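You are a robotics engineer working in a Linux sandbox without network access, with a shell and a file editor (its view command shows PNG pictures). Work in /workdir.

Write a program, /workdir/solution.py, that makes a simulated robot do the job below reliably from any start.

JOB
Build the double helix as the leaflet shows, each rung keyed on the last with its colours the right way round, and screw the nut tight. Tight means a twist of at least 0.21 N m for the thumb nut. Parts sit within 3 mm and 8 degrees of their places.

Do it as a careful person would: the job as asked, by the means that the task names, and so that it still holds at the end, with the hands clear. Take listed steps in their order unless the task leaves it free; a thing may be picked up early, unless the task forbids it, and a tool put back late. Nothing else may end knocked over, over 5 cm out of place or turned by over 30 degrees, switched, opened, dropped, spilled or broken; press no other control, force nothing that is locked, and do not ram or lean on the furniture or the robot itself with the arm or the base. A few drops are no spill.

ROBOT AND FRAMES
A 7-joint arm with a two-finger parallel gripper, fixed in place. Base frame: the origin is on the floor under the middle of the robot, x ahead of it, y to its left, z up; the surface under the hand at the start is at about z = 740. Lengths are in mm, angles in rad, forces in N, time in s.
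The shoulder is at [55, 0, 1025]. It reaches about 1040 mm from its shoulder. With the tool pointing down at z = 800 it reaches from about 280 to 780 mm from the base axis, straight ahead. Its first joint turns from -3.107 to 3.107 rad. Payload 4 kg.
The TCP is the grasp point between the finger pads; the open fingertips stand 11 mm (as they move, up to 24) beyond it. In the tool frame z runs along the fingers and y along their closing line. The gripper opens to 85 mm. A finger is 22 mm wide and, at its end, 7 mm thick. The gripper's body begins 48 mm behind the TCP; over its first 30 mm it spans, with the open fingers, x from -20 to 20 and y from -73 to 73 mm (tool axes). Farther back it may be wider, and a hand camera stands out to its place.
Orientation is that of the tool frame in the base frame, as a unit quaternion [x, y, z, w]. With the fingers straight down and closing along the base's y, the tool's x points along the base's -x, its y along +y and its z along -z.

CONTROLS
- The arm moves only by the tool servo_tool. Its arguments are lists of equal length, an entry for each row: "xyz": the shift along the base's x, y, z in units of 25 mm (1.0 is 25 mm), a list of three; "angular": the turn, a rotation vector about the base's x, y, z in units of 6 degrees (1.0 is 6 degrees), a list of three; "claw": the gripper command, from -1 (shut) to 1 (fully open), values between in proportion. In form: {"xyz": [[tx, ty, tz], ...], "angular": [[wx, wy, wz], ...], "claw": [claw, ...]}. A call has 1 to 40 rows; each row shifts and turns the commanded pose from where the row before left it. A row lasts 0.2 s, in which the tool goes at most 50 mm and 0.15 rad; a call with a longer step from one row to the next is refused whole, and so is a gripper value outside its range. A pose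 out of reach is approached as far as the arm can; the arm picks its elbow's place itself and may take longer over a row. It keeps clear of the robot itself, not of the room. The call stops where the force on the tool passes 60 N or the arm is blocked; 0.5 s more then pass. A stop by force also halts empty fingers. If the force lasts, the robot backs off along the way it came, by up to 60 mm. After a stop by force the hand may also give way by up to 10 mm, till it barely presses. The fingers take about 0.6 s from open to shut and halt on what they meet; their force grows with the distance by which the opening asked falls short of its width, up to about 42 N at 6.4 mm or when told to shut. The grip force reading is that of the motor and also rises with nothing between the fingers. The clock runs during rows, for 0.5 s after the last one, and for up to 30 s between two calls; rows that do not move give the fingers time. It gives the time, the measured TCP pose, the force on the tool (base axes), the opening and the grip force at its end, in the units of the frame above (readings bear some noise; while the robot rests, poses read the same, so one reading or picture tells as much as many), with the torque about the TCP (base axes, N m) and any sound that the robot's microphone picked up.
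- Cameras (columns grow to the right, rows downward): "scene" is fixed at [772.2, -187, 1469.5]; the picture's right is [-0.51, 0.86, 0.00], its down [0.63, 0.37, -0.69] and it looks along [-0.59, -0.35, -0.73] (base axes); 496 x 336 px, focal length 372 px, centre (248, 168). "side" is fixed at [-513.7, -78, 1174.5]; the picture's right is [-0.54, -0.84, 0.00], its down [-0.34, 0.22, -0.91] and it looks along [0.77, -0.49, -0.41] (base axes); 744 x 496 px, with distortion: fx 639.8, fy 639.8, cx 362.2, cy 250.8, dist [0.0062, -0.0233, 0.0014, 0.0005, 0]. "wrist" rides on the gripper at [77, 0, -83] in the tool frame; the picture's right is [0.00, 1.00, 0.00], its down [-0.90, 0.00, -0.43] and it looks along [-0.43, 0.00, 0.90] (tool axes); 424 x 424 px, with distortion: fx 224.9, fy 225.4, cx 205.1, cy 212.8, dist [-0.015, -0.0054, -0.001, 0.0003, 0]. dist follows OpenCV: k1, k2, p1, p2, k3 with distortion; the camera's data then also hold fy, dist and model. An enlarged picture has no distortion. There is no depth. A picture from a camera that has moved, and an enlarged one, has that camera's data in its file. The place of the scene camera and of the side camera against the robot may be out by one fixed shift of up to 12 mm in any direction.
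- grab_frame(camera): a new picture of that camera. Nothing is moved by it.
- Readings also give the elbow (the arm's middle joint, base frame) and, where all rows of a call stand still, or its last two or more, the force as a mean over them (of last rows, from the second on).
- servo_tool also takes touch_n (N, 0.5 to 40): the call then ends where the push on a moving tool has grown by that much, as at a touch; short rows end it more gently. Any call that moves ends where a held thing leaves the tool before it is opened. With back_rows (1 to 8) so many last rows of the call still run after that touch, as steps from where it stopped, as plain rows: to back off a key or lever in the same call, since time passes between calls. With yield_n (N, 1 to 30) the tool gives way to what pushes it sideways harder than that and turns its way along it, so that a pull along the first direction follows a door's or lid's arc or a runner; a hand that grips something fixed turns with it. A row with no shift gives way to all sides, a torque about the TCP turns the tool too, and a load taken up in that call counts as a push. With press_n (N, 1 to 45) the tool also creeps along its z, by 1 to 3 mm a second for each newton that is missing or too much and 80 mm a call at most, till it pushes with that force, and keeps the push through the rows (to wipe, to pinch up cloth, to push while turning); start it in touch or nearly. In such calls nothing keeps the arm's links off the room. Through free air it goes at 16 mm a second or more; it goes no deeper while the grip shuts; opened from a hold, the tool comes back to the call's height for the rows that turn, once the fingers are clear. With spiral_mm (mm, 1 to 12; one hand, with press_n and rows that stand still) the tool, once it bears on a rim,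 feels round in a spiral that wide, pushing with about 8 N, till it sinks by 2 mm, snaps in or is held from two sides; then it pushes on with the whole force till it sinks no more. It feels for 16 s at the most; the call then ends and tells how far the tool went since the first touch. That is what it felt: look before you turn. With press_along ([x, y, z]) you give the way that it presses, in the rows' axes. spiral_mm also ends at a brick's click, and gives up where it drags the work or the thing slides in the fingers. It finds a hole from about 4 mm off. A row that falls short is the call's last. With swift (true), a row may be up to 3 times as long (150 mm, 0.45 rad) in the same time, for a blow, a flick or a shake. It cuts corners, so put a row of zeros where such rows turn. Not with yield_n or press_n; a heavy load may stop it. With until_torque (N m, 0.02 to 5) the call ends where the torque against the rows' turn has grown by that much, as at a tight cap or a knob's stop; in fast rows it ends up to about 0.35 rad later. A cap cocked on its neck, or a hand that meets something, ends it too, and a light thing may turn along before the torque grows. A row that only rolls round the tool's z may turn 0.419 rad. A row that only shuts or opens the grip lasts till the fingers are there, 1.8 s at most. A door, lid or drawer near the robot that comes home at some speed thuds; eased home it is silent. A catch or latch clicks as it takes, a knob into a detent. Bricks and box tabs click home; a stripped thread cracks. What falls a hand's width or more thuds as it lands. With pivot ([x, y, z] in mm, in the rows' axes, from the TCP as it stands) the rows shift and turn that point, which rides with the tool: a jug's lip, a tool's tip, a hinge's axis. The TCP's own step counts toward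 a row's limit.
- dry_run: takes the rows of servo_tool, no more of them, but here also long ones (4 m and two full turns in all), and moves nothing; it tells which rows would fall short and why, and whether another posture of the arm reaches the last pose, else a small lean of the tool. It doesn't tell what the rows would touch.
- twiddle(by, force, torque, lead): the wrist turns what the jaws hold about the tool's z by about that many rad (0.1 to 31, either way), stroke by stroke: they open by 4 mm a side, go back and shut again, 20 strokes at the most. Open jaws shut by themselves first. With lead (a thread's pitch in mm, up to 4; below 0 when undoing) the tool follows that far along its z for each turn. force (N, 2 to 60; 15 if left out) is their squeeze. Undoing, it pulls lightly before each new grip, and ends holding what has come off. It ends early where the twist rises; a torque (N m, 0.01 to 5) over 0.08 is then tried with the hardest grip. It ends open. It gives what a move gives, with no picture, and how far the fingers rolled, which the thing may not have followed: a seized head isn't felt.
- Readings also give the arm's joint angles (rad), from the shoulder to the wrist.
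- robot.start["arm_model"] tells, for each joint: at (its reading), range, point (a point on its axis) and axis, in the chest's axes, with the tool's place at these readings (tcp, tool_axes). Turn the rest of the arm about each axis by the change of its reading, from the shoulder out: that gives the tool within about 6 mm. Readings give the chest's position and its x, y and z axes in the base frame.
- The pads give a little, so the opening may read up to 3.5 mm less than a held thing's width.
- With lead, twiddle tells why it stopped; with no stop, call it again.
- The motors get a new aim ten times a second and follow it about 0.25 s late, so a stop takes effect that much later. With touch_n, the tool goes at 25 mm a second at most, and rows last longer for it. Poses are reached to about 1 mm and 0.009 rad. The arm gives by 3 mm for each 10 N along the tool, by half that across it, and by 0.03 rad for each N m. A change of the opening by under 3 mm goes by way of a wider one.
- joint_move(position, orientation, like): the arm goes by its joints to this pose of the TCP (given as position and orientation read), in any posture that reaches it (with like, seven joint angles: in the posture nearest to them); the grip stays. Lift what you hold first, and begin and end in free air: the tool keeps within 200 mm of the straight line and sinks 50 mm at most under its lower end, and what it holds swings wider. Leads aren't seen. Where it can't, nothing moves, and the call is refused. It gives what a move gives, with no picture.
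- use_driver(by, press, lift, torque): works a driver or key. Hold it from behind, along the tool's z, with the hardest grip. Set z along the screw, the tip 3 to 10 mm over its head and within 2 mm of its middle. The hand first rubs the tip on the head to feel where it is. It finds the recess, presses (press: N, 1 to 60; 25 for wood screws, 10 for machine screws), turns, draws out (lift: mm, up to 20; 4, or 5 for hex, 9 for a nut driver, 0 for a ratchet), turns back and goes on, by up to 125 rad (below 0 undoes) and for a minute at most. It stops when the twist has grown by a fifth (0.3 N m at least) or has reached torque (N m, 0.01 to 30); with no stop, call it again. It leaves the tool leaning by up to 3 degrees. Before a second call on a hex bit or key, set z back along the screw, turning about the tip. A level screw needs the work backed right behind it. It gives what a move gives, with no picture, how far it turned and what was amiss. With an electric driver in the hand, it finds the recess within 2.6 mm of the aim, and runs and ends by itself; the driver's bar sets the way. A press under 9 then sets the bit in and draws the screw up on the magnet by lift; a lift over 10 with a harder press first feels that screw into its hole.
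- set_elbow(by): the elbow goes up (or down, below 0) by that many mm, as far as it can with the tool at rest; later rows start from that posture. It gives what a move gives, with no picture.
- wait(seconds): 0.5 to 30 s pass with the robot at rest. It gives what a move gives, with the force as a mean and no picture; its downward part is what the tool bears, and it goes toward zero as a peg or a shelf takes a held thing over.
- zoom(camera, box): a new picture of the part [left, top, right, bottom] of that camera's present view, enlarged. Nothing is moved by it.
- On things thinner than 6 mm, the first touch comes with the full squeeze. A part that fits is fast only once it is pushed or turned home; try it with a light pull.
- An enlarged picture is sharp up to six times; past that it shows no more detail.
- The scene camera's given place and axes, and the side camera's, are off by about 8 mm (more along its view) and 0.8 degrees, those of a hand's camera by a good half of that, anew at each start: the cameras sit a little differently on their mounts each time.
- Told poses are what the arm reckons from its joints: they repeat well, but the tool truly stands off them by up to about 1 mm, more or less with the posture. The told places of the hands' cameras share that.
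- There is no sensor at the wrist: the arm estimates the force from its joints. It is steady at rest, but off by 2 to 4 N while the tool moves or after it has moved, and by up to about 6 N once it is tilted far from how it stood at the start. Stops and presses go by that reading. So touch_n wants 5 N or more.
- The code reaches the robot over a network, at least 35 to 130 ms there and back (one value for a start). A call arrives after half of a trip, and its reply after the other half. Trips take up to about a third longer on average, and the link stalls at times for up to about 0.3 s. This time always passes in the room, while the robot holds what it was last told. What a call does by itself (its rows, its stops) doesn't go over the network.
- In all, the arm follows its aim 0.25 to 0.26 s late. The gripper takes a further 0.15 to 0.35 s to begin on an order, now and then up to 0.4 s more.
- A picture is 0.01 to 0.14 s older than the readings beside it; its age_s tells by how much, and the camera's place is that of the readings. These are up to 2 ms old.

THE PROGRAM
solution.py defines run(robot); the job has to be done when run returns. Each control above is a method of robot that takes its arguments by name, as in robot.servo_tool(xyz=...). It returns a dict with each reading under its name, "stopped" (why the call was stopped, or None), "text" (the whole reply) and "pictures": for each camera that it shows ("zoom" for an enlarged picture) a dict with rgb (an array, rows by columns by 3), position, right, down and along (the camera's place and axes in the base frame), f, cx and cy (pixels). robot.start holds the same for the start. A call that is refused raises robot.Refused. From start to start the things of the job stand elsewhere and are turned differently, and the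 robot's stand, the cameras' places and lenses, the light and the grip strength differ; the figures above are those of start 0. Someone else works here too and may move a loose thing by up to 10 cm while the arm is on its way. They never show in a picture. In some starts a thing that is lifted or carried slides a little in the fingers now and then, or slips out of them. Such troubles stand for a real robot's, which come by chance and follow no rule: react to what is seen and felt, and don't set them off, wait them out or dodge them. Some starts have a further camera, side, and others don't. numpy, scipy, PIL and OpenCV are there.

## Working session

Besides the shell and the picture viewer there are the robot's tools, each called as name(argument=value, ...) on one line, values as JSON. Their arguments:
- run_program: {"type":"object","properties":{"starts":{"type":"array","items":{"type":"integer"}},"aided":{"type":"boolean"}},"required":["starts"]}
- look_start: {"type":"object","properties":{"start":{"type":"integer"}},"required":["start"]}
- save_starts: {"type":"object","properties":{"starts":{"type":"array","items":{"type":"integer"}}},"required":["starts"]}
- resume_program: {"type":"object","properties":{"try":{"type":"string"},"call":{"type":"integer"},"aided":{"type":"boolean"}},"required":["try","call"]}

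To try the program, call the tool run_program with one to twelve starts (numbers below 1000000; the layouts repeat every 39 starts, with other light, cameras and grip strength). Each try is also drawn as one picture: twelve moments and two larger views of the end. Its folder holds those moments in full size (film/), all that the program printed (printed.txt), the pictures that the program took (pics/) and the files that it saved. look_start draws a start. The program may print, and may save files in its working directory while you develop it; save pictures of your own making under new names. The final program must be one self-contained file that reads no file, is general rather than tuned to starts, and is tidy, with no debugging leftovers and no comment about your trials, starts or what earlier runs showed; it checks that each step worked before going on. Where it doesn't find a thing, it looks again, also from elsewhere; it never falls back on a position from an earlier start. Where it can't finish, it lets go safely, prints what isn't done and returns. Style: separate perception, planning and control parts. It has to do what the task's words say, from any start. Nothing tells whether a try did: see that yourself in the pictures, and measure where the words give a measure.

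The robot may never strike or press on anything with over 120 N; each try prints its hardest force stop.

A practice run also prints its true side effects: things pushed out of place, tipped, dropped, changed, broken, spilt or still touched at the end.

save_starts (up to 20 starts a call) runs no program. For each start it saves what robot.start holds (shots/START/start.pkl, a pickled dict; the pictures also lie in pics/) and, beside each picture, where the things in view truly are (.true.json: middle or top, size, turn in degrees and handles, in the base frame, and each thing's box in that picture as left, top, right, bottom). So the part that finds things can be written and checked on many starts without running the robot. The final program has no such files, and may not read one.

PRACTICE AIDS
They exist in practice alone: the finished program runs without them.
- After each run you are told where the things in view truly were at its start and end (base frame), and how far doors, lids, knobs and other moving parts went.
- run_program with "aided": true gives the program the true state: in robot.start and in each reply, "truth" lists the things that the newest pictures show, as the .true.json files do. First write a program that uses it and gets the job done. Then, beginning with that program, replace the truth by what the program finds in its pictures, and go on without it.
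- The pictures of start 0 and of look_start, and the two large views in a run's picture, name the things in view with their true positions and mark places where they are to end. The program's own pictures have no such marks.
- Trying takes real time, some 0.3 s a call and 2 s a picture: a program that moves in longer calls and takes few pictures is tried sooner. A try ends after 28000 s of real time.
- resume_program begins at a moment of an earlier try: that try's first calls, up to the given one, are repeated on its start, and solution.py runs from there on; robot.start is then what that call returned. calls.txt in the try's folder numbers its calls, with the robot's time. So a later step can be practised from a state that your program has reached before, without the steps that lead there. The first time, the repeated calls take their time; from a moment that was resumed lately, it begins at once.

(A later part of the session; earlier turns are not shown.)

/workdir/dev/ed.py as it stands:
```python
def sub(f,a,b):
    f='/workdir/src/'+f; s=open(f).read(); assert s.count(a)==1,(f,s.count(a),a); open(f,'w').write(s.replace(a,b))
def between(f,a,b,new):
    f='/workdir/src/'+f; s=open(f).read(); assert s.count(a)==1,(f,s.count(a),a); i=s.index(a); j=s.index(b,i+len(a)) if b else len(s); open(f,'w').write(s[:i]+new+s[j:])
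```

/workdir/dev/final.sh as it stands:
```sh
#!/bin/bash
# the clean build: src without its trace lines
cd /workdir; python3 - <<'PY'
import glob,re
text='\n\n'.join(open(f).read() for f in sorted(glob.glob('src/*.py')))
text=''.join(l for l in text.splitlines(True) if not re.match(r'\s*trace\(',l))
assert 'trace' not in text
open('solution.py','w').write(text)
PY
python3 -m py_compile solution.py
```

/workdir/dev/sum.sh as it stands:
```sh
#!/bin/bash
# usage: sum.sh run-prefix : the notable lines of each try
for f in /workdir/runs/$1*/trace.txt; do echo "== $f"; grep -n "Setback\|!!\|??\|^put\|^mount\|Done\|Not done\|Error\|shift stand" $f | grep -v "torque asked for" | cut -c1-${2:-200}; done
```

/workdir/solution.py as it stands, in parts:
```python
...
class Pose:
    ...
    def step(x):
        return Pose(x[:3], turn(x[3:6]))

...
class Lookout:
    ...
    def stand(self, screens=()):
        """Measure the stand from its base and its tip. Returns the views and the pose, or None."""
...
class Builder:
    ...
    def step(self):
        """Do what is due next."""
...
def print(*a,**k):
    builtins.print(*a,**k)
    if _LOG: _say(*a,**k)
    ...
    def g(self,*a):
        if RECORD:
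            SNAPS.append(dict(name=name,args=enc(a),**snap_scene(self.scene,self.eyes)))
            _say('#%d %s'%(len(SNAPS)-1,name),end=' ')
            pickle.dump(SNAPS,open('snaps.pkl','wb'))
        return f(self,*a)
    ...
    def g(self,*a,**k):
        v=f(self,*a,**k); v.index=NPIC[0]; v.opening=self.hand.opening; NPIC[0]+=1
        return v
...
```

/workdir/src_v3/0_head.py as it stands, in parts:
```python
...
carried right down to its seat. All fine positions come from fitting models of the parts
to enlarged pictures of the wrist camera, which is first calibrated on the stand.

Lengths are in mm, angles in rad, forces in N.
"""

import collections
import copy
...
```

run_program(starts=[39,58,78,79,80,81,82,83,84,85,86,87])

```text
start 39: the program ran to its end; ended at 883 s after 527 calls; force stops 0; side effects: none; picture: runs/040_start39/film.png
truly, at the start (base frame, mm): helix stand middle [178.0, -559.0, 847.0], turned -75.0 degrees; red and yellow rung middle [282.0, -351.0, 752.0], turned 82.0 degrees; green and blue rung middle [-152.0, -507.0, 752.0], turned -149.0 degrees; red and yellow rung middle [23.0, -546.0, 753.0], turned -89.0 degrees; green and blue rung middle [550.0, -512.0, 753.0], turned -75.0 degrees; green and blue rung middle [176.0, -363.0, 753.0], turned -20.0 degrees; red and yellow rung middle [311.0, -576.0, 753.0], turned 95.0 degrees; green and blue rung middle [18.0, -367.0, 753.0], turned 120.0 degrees; red and yellow rung middle [-46.0, -586.0, 753.0], turned -98.0 degrees; red and yellow rung middle [402.0, -553.0, 753.0], turned -86.0 degrees; green and blue rung middle [417.0, -370.0, 753.0], turned -81.0 degrees; thumb nut middle [375.0, -681.0, 749.0], turned 58.0 degrees
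truly, at the end (base frame, mm): helix stand middle [178.0, -560.0, 847.0], turned -75.0 degrees; red and yellow rung middle [177.0, -560.0, 778.0], turned -75.0 degrees; green and blue rung middle [177.0, -560.0, 846.0], turned -111.0 degrees; red and yellow rung middle [177.0, -560.0, 863.0], turned 105.0 degrees; green and blue rung middle [177.0, -560.0, 829.0], turned -148.0 degrees; green and blue rung middle [178.0, -560.0, 931.0], turned 68.0 degrees; red and yellow rung middle [177.0, -560.0, 812.0], turned 177.0 degrees; green and blue rung middle [178.0, -560.0, 795.0], turned -39.0 degrees; red and yellow rung middle [177.0, -560.0, 914.0], turned -148.0 degrees; red and yellow rung middle [178.0, -560.0, 897.0], turned -4.0 degrees; green and blue rung middle [177.0, -560.0, 880.0], turned 141.0 degrees; thumb nut middle [178.0, -560.0, 949.0], turned -108.0 degrees; helix leaflet middle [68.0, -816.0, 873.0], turned 166.0 degrees
Setback: the fingers did not close on the nut.
Done: all rungs sit in their places and the nut is tight.

start 58: the program ran to its end; ended at 946 s after 563 calls; force stops 0; side effects: none; picture: runs/040_start58/film.png
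truly, at the start (base frame, mm): helix stand middle [174.0, -595.0, 847.0], turned -6.0 degrees; red and yellow rung middle [300.0, -472.0, 753.0], turned -89.0 degrees; green and blue rung middle [-139.0, -635.0, 753.0], turned 71.0 degrees; red and yellow rung middle [51.0, -644.0, 753.0], turned -82.0 degrees; green and blue rung middle [483.0, -459.0, 753.0], turned 107.0 degrees; green and blue rung middle [37.0, -510.0, 753.0], turned -86.0 degrees; red and yellow rung middle [296.0, -631.0, 753.0], turned 92.0 degrees; green and blue rung middle [-63.0, -493.0, 753.0], turned 94.0 degrees; red and yellow rung middle [-24.0, -702.0, 753.0], turned -92.0 degrees; red and yellow rung middle [420.0, -634.0, 753.0], turned -83.0 degrees; green and blue rung middle [402.0, -478.0, 753.0], turned -89.0 degrees; thumb nut middle [549.0, -568.0, 749.0], turned 166.0 degrees
truly, at the end (base frame, mm): helix stand middle [174.0, -595.0, 847.0], turned -6.0 degrees; red and yellow rung middle [174.0, -596.0, 897.0], turned 66.0 degrees; green and blue rung middle [174.0, -596.0, 931.0], turned 138.0 degrees; red and yellow rung middle [174.0, -596.0, 812.0], turned -113.0 degrees; green and blue rung middle [175.0, -595.0, 880.0], turned -150.0 degrees; green and blue rung middle [174.0, -595.0, 795.0], turned 30.0 degrees; red and yellow rung middle [174.0, -595.0, 778.0], turned -6.0 degrees; green and blue rung middle [174.0, -596.0, 829.0], turned -77.0 degrees; red and yellow rung middle [175.0, -596.0, 914.0], turned -78.0 degrees; red and yellow rung middle [174.0, -596.0, 863.0], turned 174.0 degrees; green and blue rung middle [174.0, -596.0, 846.0], turned -42.0 degrees; thumb nut middle [174.0, -595.0, 949.0], turned 73.0 degrees; helix leaflet middle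 [281.0, -858.0, 873.0], turned -171.0 degrees
Setback: the fingers did not close on the blue and green rung.
Done: all rungs sit in their places and the nut is tight.

start 78: the program ran to its end; ended at 911 s after 552 calls; force stops 0; side effects: none; picture: runs/040_start78/film.png
truly, at the start (base frame, mm): helix stand middle [178.0, -559.0, 847.0], turned -75.0 degrees; red and yellow rung middle [282.0, -351.0, 752.0], turned 82.0 degrees; green and blue rung middle [-152.0, -507.0, 752.0], turned -149.0 degrees; red and yellow rung middle [23.0, -546.0, 753.0], turned -89.0 degrees; green and blue rung middle [550.0, -512.0, 753.0], turned -75.0 degrees; green and blue rung middle [176.0, -363.0, 753.0], turned -20.0 degrees; red and yellow rung middle [311.0, -576.0, 753.0], turned 95.0 degrees; green and blue rung middle [18.0, -367.0, 753.0], turned 120.0 degrees; red and yellow rung middle [-46.0, -586.0, 753.0], turned -98.0 degrees; red and yellow rung middle [402.0, -553.0, 753.0], turned -86.0 degrees; green and blue rung middle [417.0, -370.0, 753.0], turned -81.0 degrees; thumb nut middle [375.0, -681.0, 749.0], turned 58.0 degrees
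truly, at the end (base frame, mm): helix stand middle [178.0, -559.0, 847.0], turned -75.0 degrees; red and yellow rung middle [178.0, -560.0, 778.0], turned -75.0 degrees; green and blue rung middle [178.0, -560.0, 846.0], turned -111.0 degrees; red and yellow rung middle [178.0, -560.0, 863.0], turned 105.0 degrees; green and blue rung middle [179.0, -559.0, 829.0], turned -147.0 degrees; green and blue rung middle [178.0, -560.0, 931.0], turned 68.0 degrees; red and yellow rung middle [179.0, -560.0, 812.0], turned 177.0 degrees; green and blue rung middle [178.0, -560.0, 795.0], turned -39.0 degrees; red and yellow rung middle [178.0, -560.0, 914.0], turned -148.0 degrees; red and yellow rung middle [178.0, -560.0, 897.0], turned -4.0 degrees; green and blue rung middle [178.0, -560.0, 880.0], turned 140.0 degrees; thumb nut middle [178.0, -559.0, 949.0], turned -9.0 degrees; helix leaflet middle [68.0, -816.0, 873.0], turned 166.0 degrees
Setback: the fingers have closed: the green and blue rung is out of them.
Done: all rungs sit in their places and the nut is tight.

start 79: the program ran to its end; ended at 880 s after 535 calls; force stops 0; side effects: none; picture: runs/040_start79/film.png
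truly, at the start (base frame, mm): helix stand middle [77.0, -396.0, 847.0], turned 87.0 degrees; red and yellow rung middle [213.0, -369.0, 753.0], turned -94.0 degrees; green and blue rung middle [-213.0, -458.0, 753.0], turned 91.0 degrees; red and yellow rung middle [-12.0, -562.0, 753.0], turned -99.0 degrees; green and blue rung middle [423.0, -351.0, 752.0], turned -135.0 degrees; green and blue rung middle [-54.0, -400.0, 753.0], turned -86.0 degrees; red and yellow rung middle [162.0, -567.0, 753.0], turned 89.0 degrees; green and blue rung middle [-131.0, -355.0, 753.0], turned 101.0 degrees; red and yellow rung middle [-102.0, -558.0, 753.0], turned -100.0 degrees; red and yellow rung middle [286.0, -539.0, 753.0], turned -77.0 degrees; green and blue rung middle [312.0, -389.0, 753.0], turned -105.0 degrees; thumb nut middle [361.0, -494.0, 749.0], turned -55.0 degrees; helix leaflet middle [54.0, -789.0, 873.0], turned 167.0 degrees
truly, at the end (base frame, mm): helix stand middle [88.0, -339.0, 847.0], turned 85.0 degrees; red and yellow rung middle [88.0, -339.0, 812.0], turned -23.0 degrees; green and blue rung middle [88.0, -339.0, 795.0], turned 121.0 degrees; red and yellow rung middle [89.0, -339.0, 914.0], turned 12.0 degrees; green and blue rung middle [89.0, -339.0, 931.0], turned -132.0 degrees; green and blue rung middle [88.0, -339.0, 880.0], turned -59.0 degrees; red and yellow rung middle [88.0, -339.0, 863.0], turned -96.0 degrees; green and blue rung middle [88.0, -339.0, 846.0], turned 49.0 degrees; red and yellow rung middle [88.0, -339.0, 897.0], turned 157.0 degrees; red and yellow rung middle [88.0, -339.0, 778.0], turned 85.0 degrees; green and blue rung middle [88.0, -339.0, 829.0], turned 13.0 degrees; thumb nut middle [88.0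, -339.0, 949.0], turned -146.0 degrees
Setback: the stand has been moved.
Setback: the fingers have closed: the yellow and red rung is out of them.
Setback: the fingers have closed: the blue and green rung is out of them.
Done: all rungs sit in their places and the nut is tight.

start 80: the program ran to its end; ended at 954 s after 590 calls; force stops 0; side effects: none; picture: runs/040_start80/film.png
truly, at the start (base frame, mm): helix stand middle [184.0, -646.0, 847.0], turned 4.0 degrees; red and yellow rung middle [209.0, -478.0, 753.0], turned -109.0 degrees; green and blue rung middle [-133.0, -615.0, 753.0], turned 58.0 degrees; red and yellow rung middle [37.0, -647.0, 753.0], turned -104.0 degrees; green and blue rung middle [477.0, -543.0, 752.0], turned -102.0 degrees; green and blue rung middle [59.0, -500.0, 753.0], turned -103.0 degrees; red and yellow rung middle [307.0, -634.0, 753.0], turned 81.0 degrees; green and blue rung middle [-67.0, -471.0, 753.0], turned 101.0 degrees; red and yellow rung middle [-40.0, -650.0, 753.0], turned -93.0 degrees; red and yellow rung middle [387.0, -654.0, 753.0], turned -84.0 degrees; green and blue rung middle [319.0, -474.0, 753.0], turned -76.0 degrees; thumb nut middle [469.0, -712.0, 749.0], turned 24.0 degrees; helix leaflet middle [106.0, -861.0, 873.0], turned -175.0 degrees
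truly, at the end (base frame, mm): helix stand middle [185.0, -646.0, 847.0], turned 2.0 degrees; red and yellow rung middle [185.0, -646.0, 863.0], turned -178.0 degrees; green and blue rung middle [185.0, -646.0, 931.0], turned 146.0 degrees; red and yellow rung middle [185.0, -646.0, 778.0], turned 2.0 degrees; green and blue rung middle [185.0, -646.0, 846.0], turned -34.0 degrees; green and blue rung middle [185.0, -646.0, 795.0], turned 38.0 degrees; red and yellow rung middle [185.0, -646.0, 897.0], turned 74.0 degrees; green and blue rung middle [185.0, -646.0, 829.0], turned -70.0 degrees; red and yellow rung middle [185.0, -646.0, 812.0], turned -106.0 degrees; red and yellow rung middle [185.0, -646.0, 914.0], turned -70.0 degrees; green and blue rung middle [185.0, -646.0, 880.0], turned -142.0 degrees; thumb nut middle [185.0, -646.0, 949.0], turned -8.0 degrees; helix leaflet middle [106.0, -861.0, 873.0], turned -175.0 degrees
Setback: the fingers did not close on the yellow and red rung.
Done: all rungs sit in their places and the nut is tight.

start 81: the program ran to its end; ended at 765 s after 480 calls; force stops 0; side effects: none; picture: runs/040_start81/film.png
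truly, at the start (base frame, mm): helix stand middle [122.0, -459.0, 847.0], turned -97.0 degrees; red and yellow rung middle [258.0, -404.0, 753.0], turned -76.0 degrees; green and blue rung middle [-201.0, -480.0, 752.0], turned 167.0 degrees; red and yellow rung middle [49.0, -670.0, 753.0], turned -82.0 degrees; green and blue rung middle [415.0, -447.0, 753.0], turned 101.0 degrees; green and blue rung middle [-21.0, -444.0, 753.0], turned -84.0 degrees; red and yellow rung middle [153.0, -669.0, 753.0], turned 119.0 degrees; green and blue rung middle [-91.0, -424.0, 753.0], turned 86.0 degrees; red and yellow rung middle [-80.0, -641.0, 753.0], turned -118.0 degrees; red and yellow rung middle [331.0, -651.0, 753.0], turned -70.0 degrees; green and blue rung middle [331.0, -497.0, 753.0], turned -89.0 degrees; thumb nut middle [453.0, -573.0, 749.0], turned 29.0 degrees
truly, at the end (base frame, mm): helix stand middle [122.0, -459.0, 847.0], turned -97.0 degrees; red and yellow rung middle [121.0, -459.0, 897.0], turned -25.0 degrees; green and blue rung middle [122.0, -459.0, 829.0], turned -169.0 degrees; red and yellow rung middle [121.0, -459.0, 812.0], turned 154.0 degrees; green and blue rung middle [121.0, -459.0, 931.0], turned 46.0 degrees; green and blue rung middle [121.0, -458.0, 795.0], turned -62.0 degrees; red and yellow rung middle [122.0, -459.0, 778.0], turned -98.0 degrees; green and blue rung middle [122.0, -459.0, 846.0], turned -134.0 degrees; red and yellow rung middle [122.0, -459.0, 863.0], turned 83.0 degrees; red and yellow rung middle [121.0, -459.0, 914.0], turned -170.0 degrees; green and blue rung middle [121.0, -459.0, 880.0], turned 119.0 degrees; thumb nut middle [122.0, -459.0, 949.0], turned -48.0 degrees
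Done: all rungs sit in their places and the nut is tight.

start 82: the program ran to its end; ended at 889 s after 529 calls; force stops 0; side effects: none; picture: runs/040_start82/film.png
truly, at the start (base frame, mm): helix stand middle [554.0, -394.0, 847.0], turned -39.0 degrees; red and yellow rung middle [529.0, -177.0, 753.0], turned -43.0 degrees; green and blue rung middle [239.0, -538.0, 752.0], turned -38.0 degrees; red and yellow rung middle [433.0, -465.0, 753.0], turned -47.0 degrees; green and blue rung middle [677.0, -35.0, 753.0], turned 115.0 degrees; green and blue rung middle [372.0, -335.0, 753.0], turned -10.0 degrees; red and yellow rung middle [660.0, -321.0, 753.0], turned 133.0 degrees; green and blue rung middle [246.0, -404.0, 753.0], turned 145.0 degrees; red and yellow rung middle [367.0, -508.0, 753.0], turned -33.0 degrees; red and yellow rung middle [712.0, -215.0, 753.0], turned -26.0 degrees; green and blue rung middle [574.0, -118.0, 753.0], turned -45.0 degrees; thumb nut middle [770.0, -85.0, 749.0], turned 115.0 degrees
truly, at the end (base frame, mm): helix stand middle [554.0, -394.0, 847.0], turned -39.0 degrees; red and yellow rung middle [554.0, -395.0, 863.0], turned 140.0 degrees; green and blue rung middle [554.0, -395.0, 931.0], turned 104.0 degrees; red and yellow rung middle [554.0, -394.0, 914.0], turned -112.0 degrees; green and blue rung middle [554.0, -395.0, 829.0], turned -111.0 degrees; green and blue rung middle [554.0, -395.0, 846.0], turned -76.0 degrees; red and yellow rung middle [554.0, -394.0, 812.0], turned -147.0 degrees; green and blue rung middle [554.0, -395.0, 795.0], turned -3.0 degrees; red and yellow rung middle [554.0, -395.0, 778.0], turned -39.0 degrees; red and yellow rung middle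 [554.0, -395.0, 897.0], turned 32.0 degrees; green and blue rung middle [554.0, -394.0, 880.0], turned 176.0 degrees; thumb nut middle [554.0, -394.0, 949.0], turned 23.0 degrees; helix leaflet middle [825.0, -477.0, 873.0], turned -149.0 degrees
Setback: the fingers did not close on the blue and green rung.
Done: all rungs sit in their places and the nut is tight.

start 83: the program ran to its end; ended at 728 s after 456 calls; force stops 0; side effects: none; picture: runs/040_start83/film.png
truly, at the start (base frame, mm): helix stand middle [441.0, -276.0, 847.0], turned -118.0 degrees; red and yellow rung middle [330.0, -101.0, 752.0], turned -71.0 degrees; green and blue rung middle [120.0, -368.0, 753.0], turned 152.0 degrees; red and yellow rung middle [342.0, -376.0, 753.0], turned -46.0 degrees; green and blue rung middle [521.0, 59.0, 753.0], turned 125.0 degrees; green and blue rung middle [233.0, -224.0, 753.0], turned -41.0 degrees; red and yellow rung middle [565.0, -216.0, 753.0], turned 132.0 degrees; green and blue rung middle [183.0, -287.0, 753.0], turned 144.0 degrees; red and yellow rung middle [308.0, -478.0, 753.0], turned -35.0 degrees; red and yellow rung middle [646.0, -158.0, 753.0], turned -43.0 degrees; green and blue rung middle [420.0, -49.0, 753.0], turned -39.0 degrees; thumb nut middle [655.0, -5.0, 749.0], turned 130.0 degrees; helix leaflet middle [586.0, -519.0, 873.0], turned -145.0 degrees
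truly, at the end (base frame, mm): helix stand middle [441.0, -276.0, 847.0], turned -118.0 degrees; red and yellow rung middle [441.0, -276.0, 778.0], turned -118.0 degrees; green and blue rung middle [441.0, -276.0, 829.0], turned 170.0 degrees; red and yellow rung middle [441.0, -277.0, 863.0], turned 62.0 degrees; green and blue rung middle [441.0, -276.0, 880.0], turned 98.0 degrees; green and blue rung middle [441.0, -276.0, 846.0], turned -154.0 degrees; red and yellow rung middle [441.0, -276.0, 812.0], turned 134.0 degrees; green and blue rung middle [441.0, -276.0, 931.0], turned 26.0 degrees; red and yellow rung middle [441.0, -277.0, 914.0], turned 170.0 degrees; red and yellow rung middle [441.0, -277.0, 897.0], turned -46.0 degrees; green and blue rung middle [442.0, -276.0, 795.0], turned -82.0 degrees; thumb nut middle [441.0, -276.0, 949.0], turned 47.0 degrees; helix leaflet middle [586.0, -519.0, 873.0], turned -145.0 degrees
Done: all rungs sit in their places and the nut is tight.

start 84: the program ran to its end; ended at 968 s after 635 calls; force stops 0; side effects: none; picture: runs/040_start84/film.png
truly, at the start (base frame, mm): helix stand middle [216.0, -550.0, 847.0], turned -83.0 degrees; red and yellow rung middle [251.0, -364.0, 753.0], turned -57.0 degrees; green and blue rung middle [-90.0, -483.0, 753.0], turned 114.0 degrees; red and yellow rung middle [81.0, -534.0, 753.0], turned -97.0 degrees; green and blue rung middle [510.0, -392.0, 753.0], turned 92.0 degrees; green and blue rung middle [143.0, -395.0, 753.0], turned -90.0 degrees; red and yellow rung middle [351.0, -498.0, 753.0], turned 94.0 degrees; green and blue rung middle [45.0, -365.0, 753.0], turned 66.0 degrees; red and yellow rung middle [-3.0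, -553.0, 753.0], turned -90.0 degrees; red and yellow rung middle [474.0, -560.0, 753.0], turned -119.0 degrees; green and blue rung middle [379.0, -354.0, 753.0], turned -108.0 degrees; thumb nut middle [589.0, -460.0, 749.0], turned -137.0 degrees
truly, at the end (base frame, mm): helix stand middle [216.0, -550.0, 847.0], turned -83.0 degrees; red and yellow rung middle [216.0, -550.0, 897.0], turned -11.0 degrees; green and blue rung middle [216.0, -550.0, 846.0], turned -119.0 degrees; red and yellow rung middle [216.0, -550.0, 812.0], turned 170.0 degrees; green and blue rung middle [216.0, -550.0, 829.0], turned -153.0 degrees; green and blue rung middle [216.0, -551.0, 931.0], turned 60.0 degrees; red and yellow rung middle [216.0, -551.0, 914.0], turned -156.0 degrees; green and blue rung middle [216.0, -551.0, 795.0], turned -46.0 degrees; red and yellow rung middle [216.0, -550.0, 863.0], turned 97.0 degrees; red and yellow rung middle [216.0, -551.0, 778.0], turned -83.0 degrees; green and blue rung middle [216.0, -550.0, 880.0], turned 133.0 degrees; thumb nut middle [216.0, -550.0, 949.0], turned 116.0 degrees; helix leaflet middle [330.0, -794.0, 873.0], turned -165.0 degrees
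Setback: the fingers did not close on the red and yellow rung.
Setback: the fingers have closed: the red and yellow rung is out of them.
Setback: the fingers have closed: the green and blue rung is out of them.
Done: all rungs sit in their places and the nut is tight.

start 85: the program ran to its end; ended at 783 s after 487 calls; force stops 0; side effects: none; picture: runs/040_start85/film.png
truly, at the start (base frame, mm): helix stand middle [168.0, -537.0, 847.0], turned -170.0 degrees; red and yellow rung middle [312.0, -459.0, 753.0], turned -93.0 degrees; green and blue rung middle [-163.0, -547.0, 753.0], turned 89.0 degrees; red and yellow rung middle [40.0, -602.0, 753.0], turned -100.0 degrees; green and blue rung middle [519.0, -477.0, 753.0], turned 119.0 degrees; green and blue rung middle [40.0, -441.0, 753.0], turned -94.0 degrees; red and yellow rung middle [302.0, -601.0, 753.0], turned 83.0 degrees; green and blue rung middle [-70.0, -410.0, 753.0], turned 64.0 degrees; red and yellow rung middle [-38.0, -721.0, 753.0], turned -88.0 degrees; red and yellow rung middle [376.0, -594.0, 753.0], turned -95.0 degrees; green and blue rung middle [388.0, -409.0, 753.0], turned -78.0 degrees; thumb nut middle [556.0, -591.0, 749.0], turned 103.0 degrees
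truly, at the end (base frame, mm): helix stand middle [168.0, -537.0, 847.0], turned -170.0 degrees; red and yellow rung middle [168.0, -537.0, 812.0], turned 82.0 degrees; green and blue rung middle [168.0, -536.0, 931.0], turned -27.0 degrees; red and yellow rung middle [168.0, -537.0, 778.0], turned -170.0 degrees; green and blue rung middle [169.0, -537.0, 829.0], turned 117.0 degrees; green and blue rung middle [169.0, -537.0, 795.0], turned -135.0 degrees; red and yellow rung middle [168.0, -537.0, 914.0], turned 117.0 degrees; green and blue rung middle [168.0, -537.0, 880.0], turned 45.0 degrees; red and yellow rung middle [168.0, -537.0, 863.0], turned 9.0 degrees; red and yellow rung middle [168.0, -537.0, 897.0], turned -99.0 degrees; green and blue rung middle [169.0, -537.0, 846.0], turned 153.0 degrees; thumb nut middle [168.0, -537.0, 949.0], turned 70.0 degrees; helix leaflet middle [285.0, -801.0, 873.0], turned 173.0 degrees
Done: all rungs sit in their places and the nut is tight.

start 86: the program ran to its end; ended at 812 s after 520 calls; force stops 0; side effects: none; picture: runs/040_start86/film.png
truly, at the start (base frame, mm): helix stand middle [233.0, -564.0, 847.0], turned -178.0 degrees; red and yellow rung middle [265.0, -413.0, 753.0], turned -98.0 degrees; green and blue rung middle [-80.0, -447.0, 753.0], turned 115.0 degrees; red and yellow rung middle [93.0, -615.0, 753.0], turned -85.0 degrees; green and blue rung middle [539.0, -511.0, 753.0], turned 99.0 degrees; green and blue rung middle [99.0, -421.0, 753.0], turned -107.0 degrees; red and yellow rung middle [357.0, -567.0, 753.0], turned 90.0 degrees; green and blue rung middle [20.0, -467.0, 753.0], turned 86.0 degrees; red and yellow rung middle [13.0,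 -606.0, 753.0], turned -87.0 degrees; red and yellow rung middle [471.0, -656.0, 753.0], turned -71.0 degrees; green and blue rung middle [362.0, -432.0, 753.0], turned -77.0 degrees; thumb nut middle [384.0, -699.0, 749.0], turned -143.0 degrees
truly, at the end (base frame, mm): helix stand middle [233.0, -564.0, 847.0], turned -178.0 degrees; red and yellow rung middle [233.0, -565.0, 914.0], turned 110.0 degrees; green and blue rung middle [233.0, -565.0, 931.0], turned -35.0 degrees; red and yellow rung middle [233.0, -565.0, 897.0], turned -105.0 degrees; green and blue rung middle [232.0, -565.0, 880.0], turned 38.0 degrees; green and blue rung middle [232.0, -565.0, 846.0], turned 147.0 degrees; red and yellow rung middle [233.0, -565.0, 812.0], turned 74.0 degrees; green and blue rung middle [233.0, -565.0, 795.0], turned -142.0 degrees; red and yellow rung middle [233.0, -565.0, 863.0], turned 2.0 degrees; red and yellow rung middle [232.0, -565.0, 778.0], turned -178.0 degrees; green and blue rung middle [233.0, -565.0, 829.0], turned 110.0 degrees; thumb nut middle [233.0, -564.0, 949.0], turned 29.0 degrees; helix leaflet middle [91.0, -875.0, 873.0], turned -164.0 degrees
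Done: all rungs sit in their places and the nut is tight.

start 87: the program ran to its end; ended at 799 s after 490 calls; force stops 0; side effects: none; picture: runs/040_start87/film.png
truly, at the start (base frame, mm): helix stand middle [462.0, -352.0, 847.0], turned -140.0 degrees; red and yellow rung middle [391.0, -189.0, 753.0], turned -59.0 degrees; green and blue rung middle [192.0, -502.0, 752.0], turned -43.0 degrees; red and yellow rung middle [391.0, -445.0, 753.0], turned -45.0 degrees; green and blue rung middle [686.0, -97.0, 753.0], turned 145.0 degrees; green and blue rung middle [282.0, -312.0, 753.0], turned -54.0 degrees; red and yellow rung middle [551.0, -263.0, 753.0], turned 129.0 degrees; green and blue rung middle [225.0, -388.0, 753.0], turned 112.0 degrees; red and yellow rung middle [351.0, -552.0, 753.0], turned -55.0 degrees; red and yellow rung middle [639.0, -206.0, 753.0], turned -34.0 degrees; green and blue rung middle [521.0, -76.0, 753.0], turned -88.0 degrees; thumb nut middle [644.0, 1.0, 749.0], turned 31.0 degrees
truly, at the end (base frame, mm): helix stand middle [462.0, -352.0, 847.0], turned -140.0 degrees; red and yellow rung middle [462.0, -352.0, 812.0], turned 112.0 degrees; green and blue rung middle [462.0, -352.0, 846.0], turned -176.0 degrees; red and yellow rung middle [462.0, -352.0, 778.0], turned -140.0 degrees; green and blue rung middle [462.0, -352.0, 880.0], turned 76.0 degrees; green and blue rung middle [462.0, -352.0, 829.0], turned 148.0 degrees; red and yellow rung middle [462.0, -352.0, 914.0], turned 148.0 degrees; green and blue rung middle [462.0, -352.0, 795.0], turned -104.0 degrees; red and yellow rung middle [462.0, -352.0, 863.0], turned 40.0 degrees; red and yellow rung middle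 [462.0, -352.0, 897.0], turned -68.0 degrees; green and blue rung middle [462.0, -352.0, 931.0], turned 4.0 degrees; thumb nut middle [462.0, -352.0, 949.0], turned -24.0 degrees; helix leaflet middle [651.0, -443.0, 873.0], turned -135.0 degrees
Done: all rungs sit in their places and the nut is tight.
```

```bash
cd /workdir && dev/sum.sh 040 200 | grep -v "^[0-9]*:mount\|^[0-9]*:put\|Done" | cut -c1-210 | head -50; grep -n "stand stand\|nut on rod\|^nut " runs/040_start80/trace.txt | tail -18 | cut -c1-120
```

```text
== /workdir/runs/040_start39/trace.txt
237:Setback: the fingers did not close on the nut.
== /workdir/runs/040_start58/trace.txt
124:Setback: the fingers did not close on the blue and green rung.
== /workdir/runs/040_start78/trace.txt
158:!! t393 <161.0 -430.3 1018.1|0.1 19.8 -156.7> e[  9.9 107.6  -9.3] F[1.6, 1.3, 0.7] o0.0 j[-1.8  0.4 -0.3  1.5 -0.2  1.4 -1.2] stopped in row 24: the held thing left the tool; the commanded pose i
159:?? short t393 <161.0 -430.3 1018.1|0.1 19.8 -156.7> e[0. 0. 0.] F[1.6, 1.3, 0.7] o0.0 j[-1.8  0.4 -0.3  1.5 -0.2  1.4 -1.2] stopped in row 24: the held thing left the tool; the commanded pose is n
161:Setback: the fingers have closed: the green and blue rung is out of them.
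== /workdir/runs/040_start79/trace.txt
25:Setback: the stand has been moved.
43:Setback: the fingers have closed: the yellow and red rung is out of them.
75:Setback: the fingers have closed: the blue and green rung is out of them.
== /workdir/runs/040_start80/trace.txt
71:Setback: the fingers did not close on the yellow and red rung.
== /workdir/runs/040_start81/trace.txt
== /workdir/runs/040_start82/trace.txt
93:Setback: the fingers did not close on the blue and green rung.
== /workdir/runs/040_start83/trace.txt
== /workdir/runs/040_start84/trace.txt
69:Setback: the fingers did not close on the red and yellow rung.
249:Setback: the fingers have closed: the red and yellow rung is out of them.
285:Setback: the fingers have closed: the green and blue rung is out of them.
== /workdir/runs/040_start85/trace.txt
== /workdir/runs/040_start86/trace.txt
== /workdir/runs/040_start87/trace.txt
54:#40 stand stand 0.92 0.86 <184.4 -645.6 740.9|-0.1 -0.1 3.7>
104:#76 stand stand 0.89 0.83 <184.2 -645.6 740.8|-0.0 -0.1 3.8>
135:#100 stand stand 0.89 0.82 <184.9 -646.1 741.0|-0.0 -0.3 3.9>
157:#118 stand stand 0.78 0.67 <184.7 -645.7 741.2|0.0 -0.2 3.1>
189:#144 stand stand 0.84 0.82 <184.7 -645.6 740.9|0.0 0.0 4.3>
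209:#158 stand stand 0.87 0.82 <184.3 -645.7 740.6|-0.0 -0.2 4.3>
231:#176 stand stand 0.88 0.84 <184.0 -645.2 740.6|0.0 -0.1 4.4>
251:#190 stand stand 0.94 0.98 <184.5 -645.5 740.9|0.0 -0.1 4.4>
272:#206 stand stand 0.84 0.74 <184.5 -645.8 740.6|0.1 -0.0 4.4>
300:#228 stand stand 0.90 0.86 <184.3 -645.6 741.3|-0.0 -0.0 3.8>
306:#231 nut_on_rod nut on rod 0.98 <-0.1 -0.2 206.0|0.0 -0.1 -8.6>
307:nut 206.00 t776 <184.3 -646.1 973.3|-1.2 0.0 -79.1> e[0. 0. 0.] F[-1.2, 1.9, 0.7] o47.6 j[-1.4  1.  -0.2  0.6  0.2  
308:#232 nut_on_rod nut on rod 0.98 <-0.1 -0.1 203.7|-0.1 -0.3 -6.0>
309:nut 203.67 t826 <183.6 -645.9 971.8|-0.7 0.1 133.3> e[0. 0. 0.] F[-0.2, 3.2, 0.9] o47.6 j[-1.3  1.   0.5  0.6 -0.4  
310:#233 nut_on_rod nut on rod 0.97 <-0.2 -0.3 201.5|-0.2 -0.2 -4.0>
311:nut 201.46 t886 <184.3 -646.4 969.4|-1.1 0.1 165.9> e[0. 0. 0.] F[-0.2, 1.7, -0.5] o46.9 j[-1.3  1.   0.4  0.5 -0.4 
313:#234 nut_on_rod nut on rod 1.00 <-0.3 -0.1 199.5|0.0 -0.1 -5.1>
314:nut 199.50 t940 <183.8 -645.7 967.7|-0.3 -0.4 -73.7> e[0. 0. 0.] F[0.5, 0.6, -0.6] o47.2 j[-1.3  0.9  0.1  0.6 -0.1 
```

View /workdir/runs/040_start80/film.png

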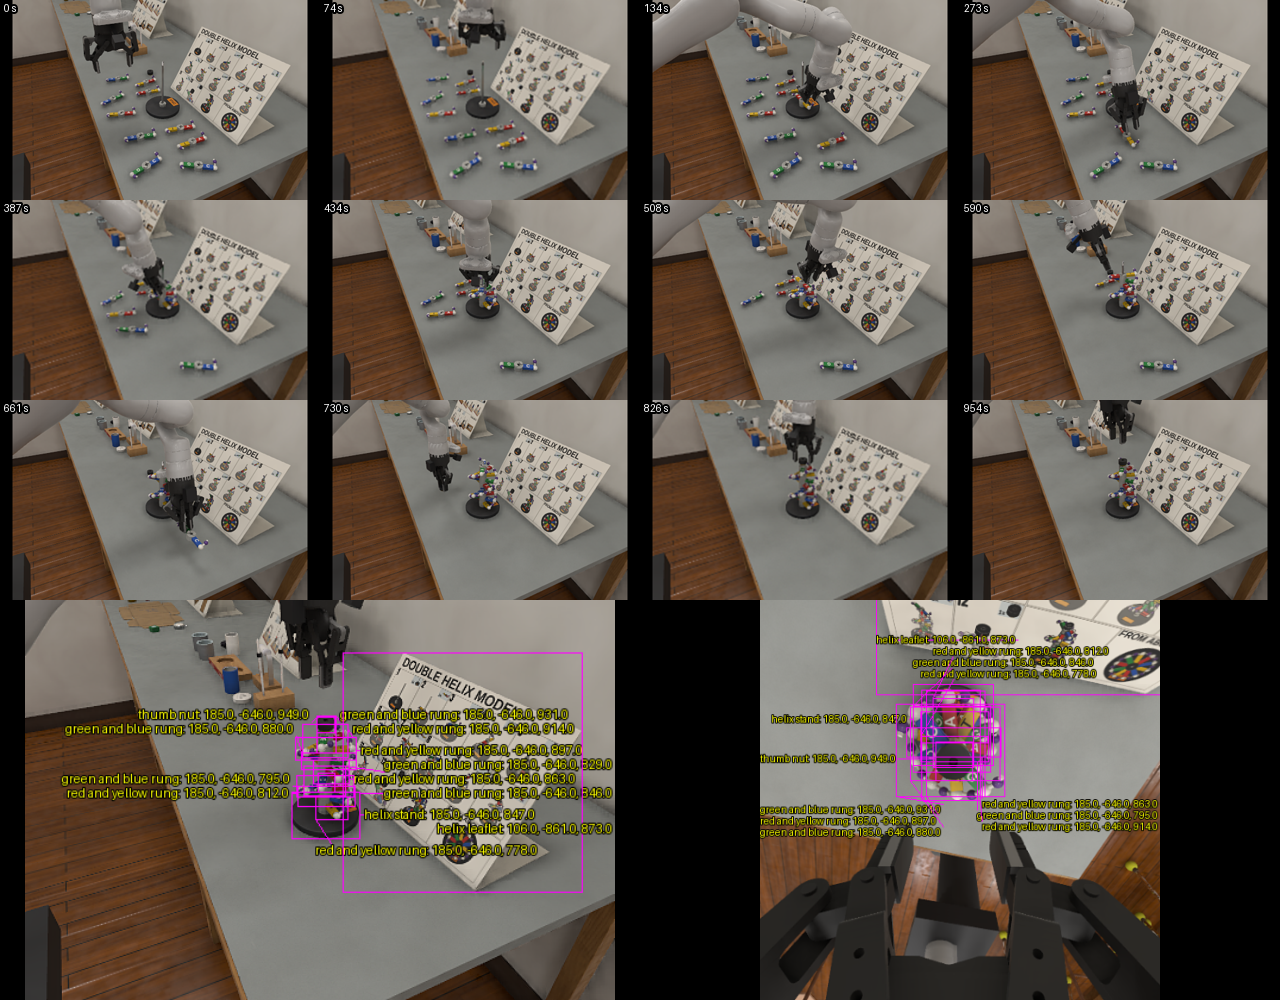

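```bash
cd /workdir && for d in runs/040_start* ; do echo -n "$d "; grep "^!!.*torque asked" $d/trace.txt | grep -o "fingers rolled: [0-9.]*" | tr '\n' ' '; echo; done; for d in runs/03[38]_start*; do echo -n "$d "; grep "^!!.*torque asked" $d/printed.txt | grep -o "fingers rolled: [0-9.]*" | tr '\n' ' '; echo; done; tail -3 runs/040_start80/trace.txt | cut -c1-300
```

```text
runs/040_start39 fingers rolled: 8.186 fingers rolled: 0.017 
runs/040_start58 fingers rolled: 8.203 fingers rolled: 0.017 
runs/040_start78 fingers rolled: 9.006 fingers rolled: 0.017 
runs/040_start79 fingers rolled: 8.587 fingers rolled: 0.017 
runs/040_start80 fingers rolled: 7.941 fingers rolled: 0.017 
runs/040_start81 fingers rolled: 7.557 fingers rolled: 0.017 
runs/040_start82 fingers rolled: 8.011 fingers rolled: 0.017 
runs/040_start83 fingers rolled: 8.238 fingers rolled: 0.279 
runs/040_start84 fingers rolled: 8.378 fingers rolled: 0.017 
runs/040_start85 fingers rolled: 8.186 fingers rolled: 0.017 
runs/040_start86 fingers rolled: 8.378 fingers rolled: 0.035 
runs/040_start87 fingers rolled: 7.802 fingers rolled: 0.017 
runs/033_start16 fingers rolled: 7.348 fingers rolled: 0.017 
runs/033_start40 fingers rolled: 8.221 fingers rolled: 0.017 
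runs/033_start41 fingers rolled: 7.837 fingers rolled: 0.017 
runs/033_start43 fingers rolled: 8.011 fingers rolled: 0.017 
runs/033_start46 fingers rolled: 8.186 fingers rolled: 0.017 
runs/033_start48 fingers rolled: 8.151 fingers rolled: 0.035 
runs/033_start51 fingers rolled: 8.186 fingers rolled: 0.017 
runs/033_start54 fingers rolled: 8.517 fingers rolled: 0.017 
runs/033_start55 fingers rolled: 8.063 fingers rolled: 0.017 
runs/038_start16 fingers rolled: 8.238 fingers rolled: 0.017 
runs/038_start42 fingers rolled: 7.627 fingers rolled: 0.017 
runs/038_start44 fingers rolled: 8.255 fingers rolled: 0.017 
runs/038_start45 fingers rolled: 8.378 fingers rolled: 0.017 
runs/038_start47 fingers rolled: 8.43 fingers rolled: 0.017 
runs/038_start49 fingers rolled: 8.255 fingers rolled: 0.017 
runs/038_start50 fingers rolled: 8.552 fingers rolled: 0.017 
runs/038_start52 fingers rolled: 7.767 fingers rolled: 0.017 
runs/038_start53 fingers rolled: 7.906 fingers rolled: 0.017 
runs/038_start56 fingers rolled: 8.465 fingers rolled: 0.0 
runs/038_start57 fingers rolled: 8.255 fingers rolled: 0.017 
runs/038_start93 fingers rolled: 8.517 fingers rolled: 0.017 
nut 199.50 t940 <183.8 -645.7 967.7|-0.3 -0.4 -73.7> e[0. 0. 0.] F[0.5, 0.6, -0.6] o47.2 j[-1.3  0.9  0.1  0.6 -0.1  1.6  0.1] the twist at the wrist rose to the torque asked for ['fingers rolled: 7.941', 'strokes: 5']
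!! t953 <184.4 -645.6 966.5|-0.2 0.0 -75.5> e[0. 0. 0.] F[-0.7, 2.2, -0.8] o45.5 j[-1.3  1.   0.1  0.6 -0.1  1.6  0.1] the twist at the wrist rose to the torque asked for ['fingers rolled: 0.017', 'strokes: 2']
Done: all rungs sit in their places and the nut is tight.
```

```bash
cd /workdir/dev && cat > e14.py <<'E'
from ed import *
sub('0_head.py','''to enlarged pictures of the wrist camera, which is first calibrated on the stand.

''','''to enlarged pictures of the wrist camera, which is first calibrated on the stand.

Perception (Lookout) notes what it sees in the Scene, planning picks grips and routes
from it, and control (Hand, Builder) carries them out and checks each step.

''')
E
python e14.py; cd ..; dev/final.sh; wc solution.py; grep -n "print(\|open(\|import \|pickle\|truth\|#" solution.py | grep -v "# -----" | cut -c1-150; awk 'length>120' solution.py | wc -l; grep -c "[[:space:]]$" solution.py; python - <<'E'
import runpy; g=runpy.run_path('/workdir/solution.py'); print('loads', callable(g['run']))
E
cp solution.py final_v1.py; md5sum solution.py
```

```text
  2298  13633 110183 solution.py
13:import collections
14:import copy
15:import itertools
17:import cv2
18:import numpy as np
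19:from scipy import ndimage
20:from scipy.optimize import brentq, linear_sum_assignment
21:from scipy.spatial import ConvexHull
22:from scipy.spatial.transform import Rotation
24:# The leaflet: the colours of one strand from the bottom up. With the label toward the
25:# reader it starts on the right and turns anticlockwise, seen from above.
30:# The kit.
43:EDGE_CONTRAST = 0.012       # the weakest relative change per pixel that counts as an edge
44:SURE = 0.5                  # the share of an outline that proves a part is there
48:# Geometry
134:# Perception: shapes and their outlines
290:# Perception: models of the parts and of the fingers
411:# Perception: pictures and edge fitting
566:# Perception: finding things on the table
571:LYING = (30, 30, 0.3, 0.001, 0.001, 0.5)        # slack of a thing that lies flat on the table
572:LEANING = (30, 30, 4, 0.005, 0.005, 0.1)        # slack of the leaflet
770:# Perception: parts that have fallen and lie any way up
773:ANYHOW = (8, 8, 8, 0.4, 0.15, 0.15)             # slack of a part that may lie at any slant
844:# Perception: where the wrist camera really sits
871:# Perception: keeping track of the parts
903:        self.bias = None            # how far from its true place the fixed camera shows the stand
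1085:# Planning: grips, reach, clearance and routes
1088:LEAN = np.radians(20)       # keeps the hand's body off the rod down to the lowest seat
1089:MOST_LEAN = np.radians(65)  # of the hand over the table
1092:LETTING_GO = 7.0            # how far the fingers open where they are close to the table
1093:HOVER = 55.0                # height over a grip from which the hand looks and sets out
1368:# Planning: which part next, and by which end
1372:LOOK = 45.0                 # height of a held part over the rod's tip when the stand is measured
1373:DETOUR = 6.0                # the cost of putting a part down and taking it anew
1375:Way = collections.namedtuple("Way", "cost kind grip opening")   # kind: the end that is held; grip: the tool's pose
1638:# Control: the hand and the cameras
1710:            print(f"The arm keeps its posture: {refusal}")
1760:# Control: the steps of the job
1763:SNUG, TIGHT = 0.3, 0.38     # N m: the nut is run down to the first twist and checked with the second
1764:ALOFT = 370.0               # the height over the table from which nothing is in the arm's way
1766:MOST_SETBACKS = 12          # in a row, without another part going on
1784:        self.views, self.inspected = [], []  # the last survey's pictures, and its closer looks: (place, things)
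1785:        self.doubtful = []                  # places where a part could not be taken
1786:        self.held = self.load = None        # the part in the fingers and its pose in the tool frame
1787:        self.threaded = None                # the kind of a part that may be on the rod, but is not yet proven
1788:        self.stale = True                   # whether the table has to be looked over again
1791:    # ---- moving about
1835:    # ---- finding things
1923:    # ---- taking and putting down
2018:    # ---- the stand
2057:    # ---- onto the rod
2096:    # ---- the rungs
2196:    # ---- the nut
2241:    # ---- the whole
2273:                print(f"Setback: {setback}.")
2295:        print("Done: all rungs sit in their places and the nut is tight.")
2298:        print(f"Not done: {len(STRAND) - builder.scene.levels} rungs are not in place and the nut is not tight.")
0
0
loads True
58eabda138b2650f2233e2bab3212fdf  solution.py
```

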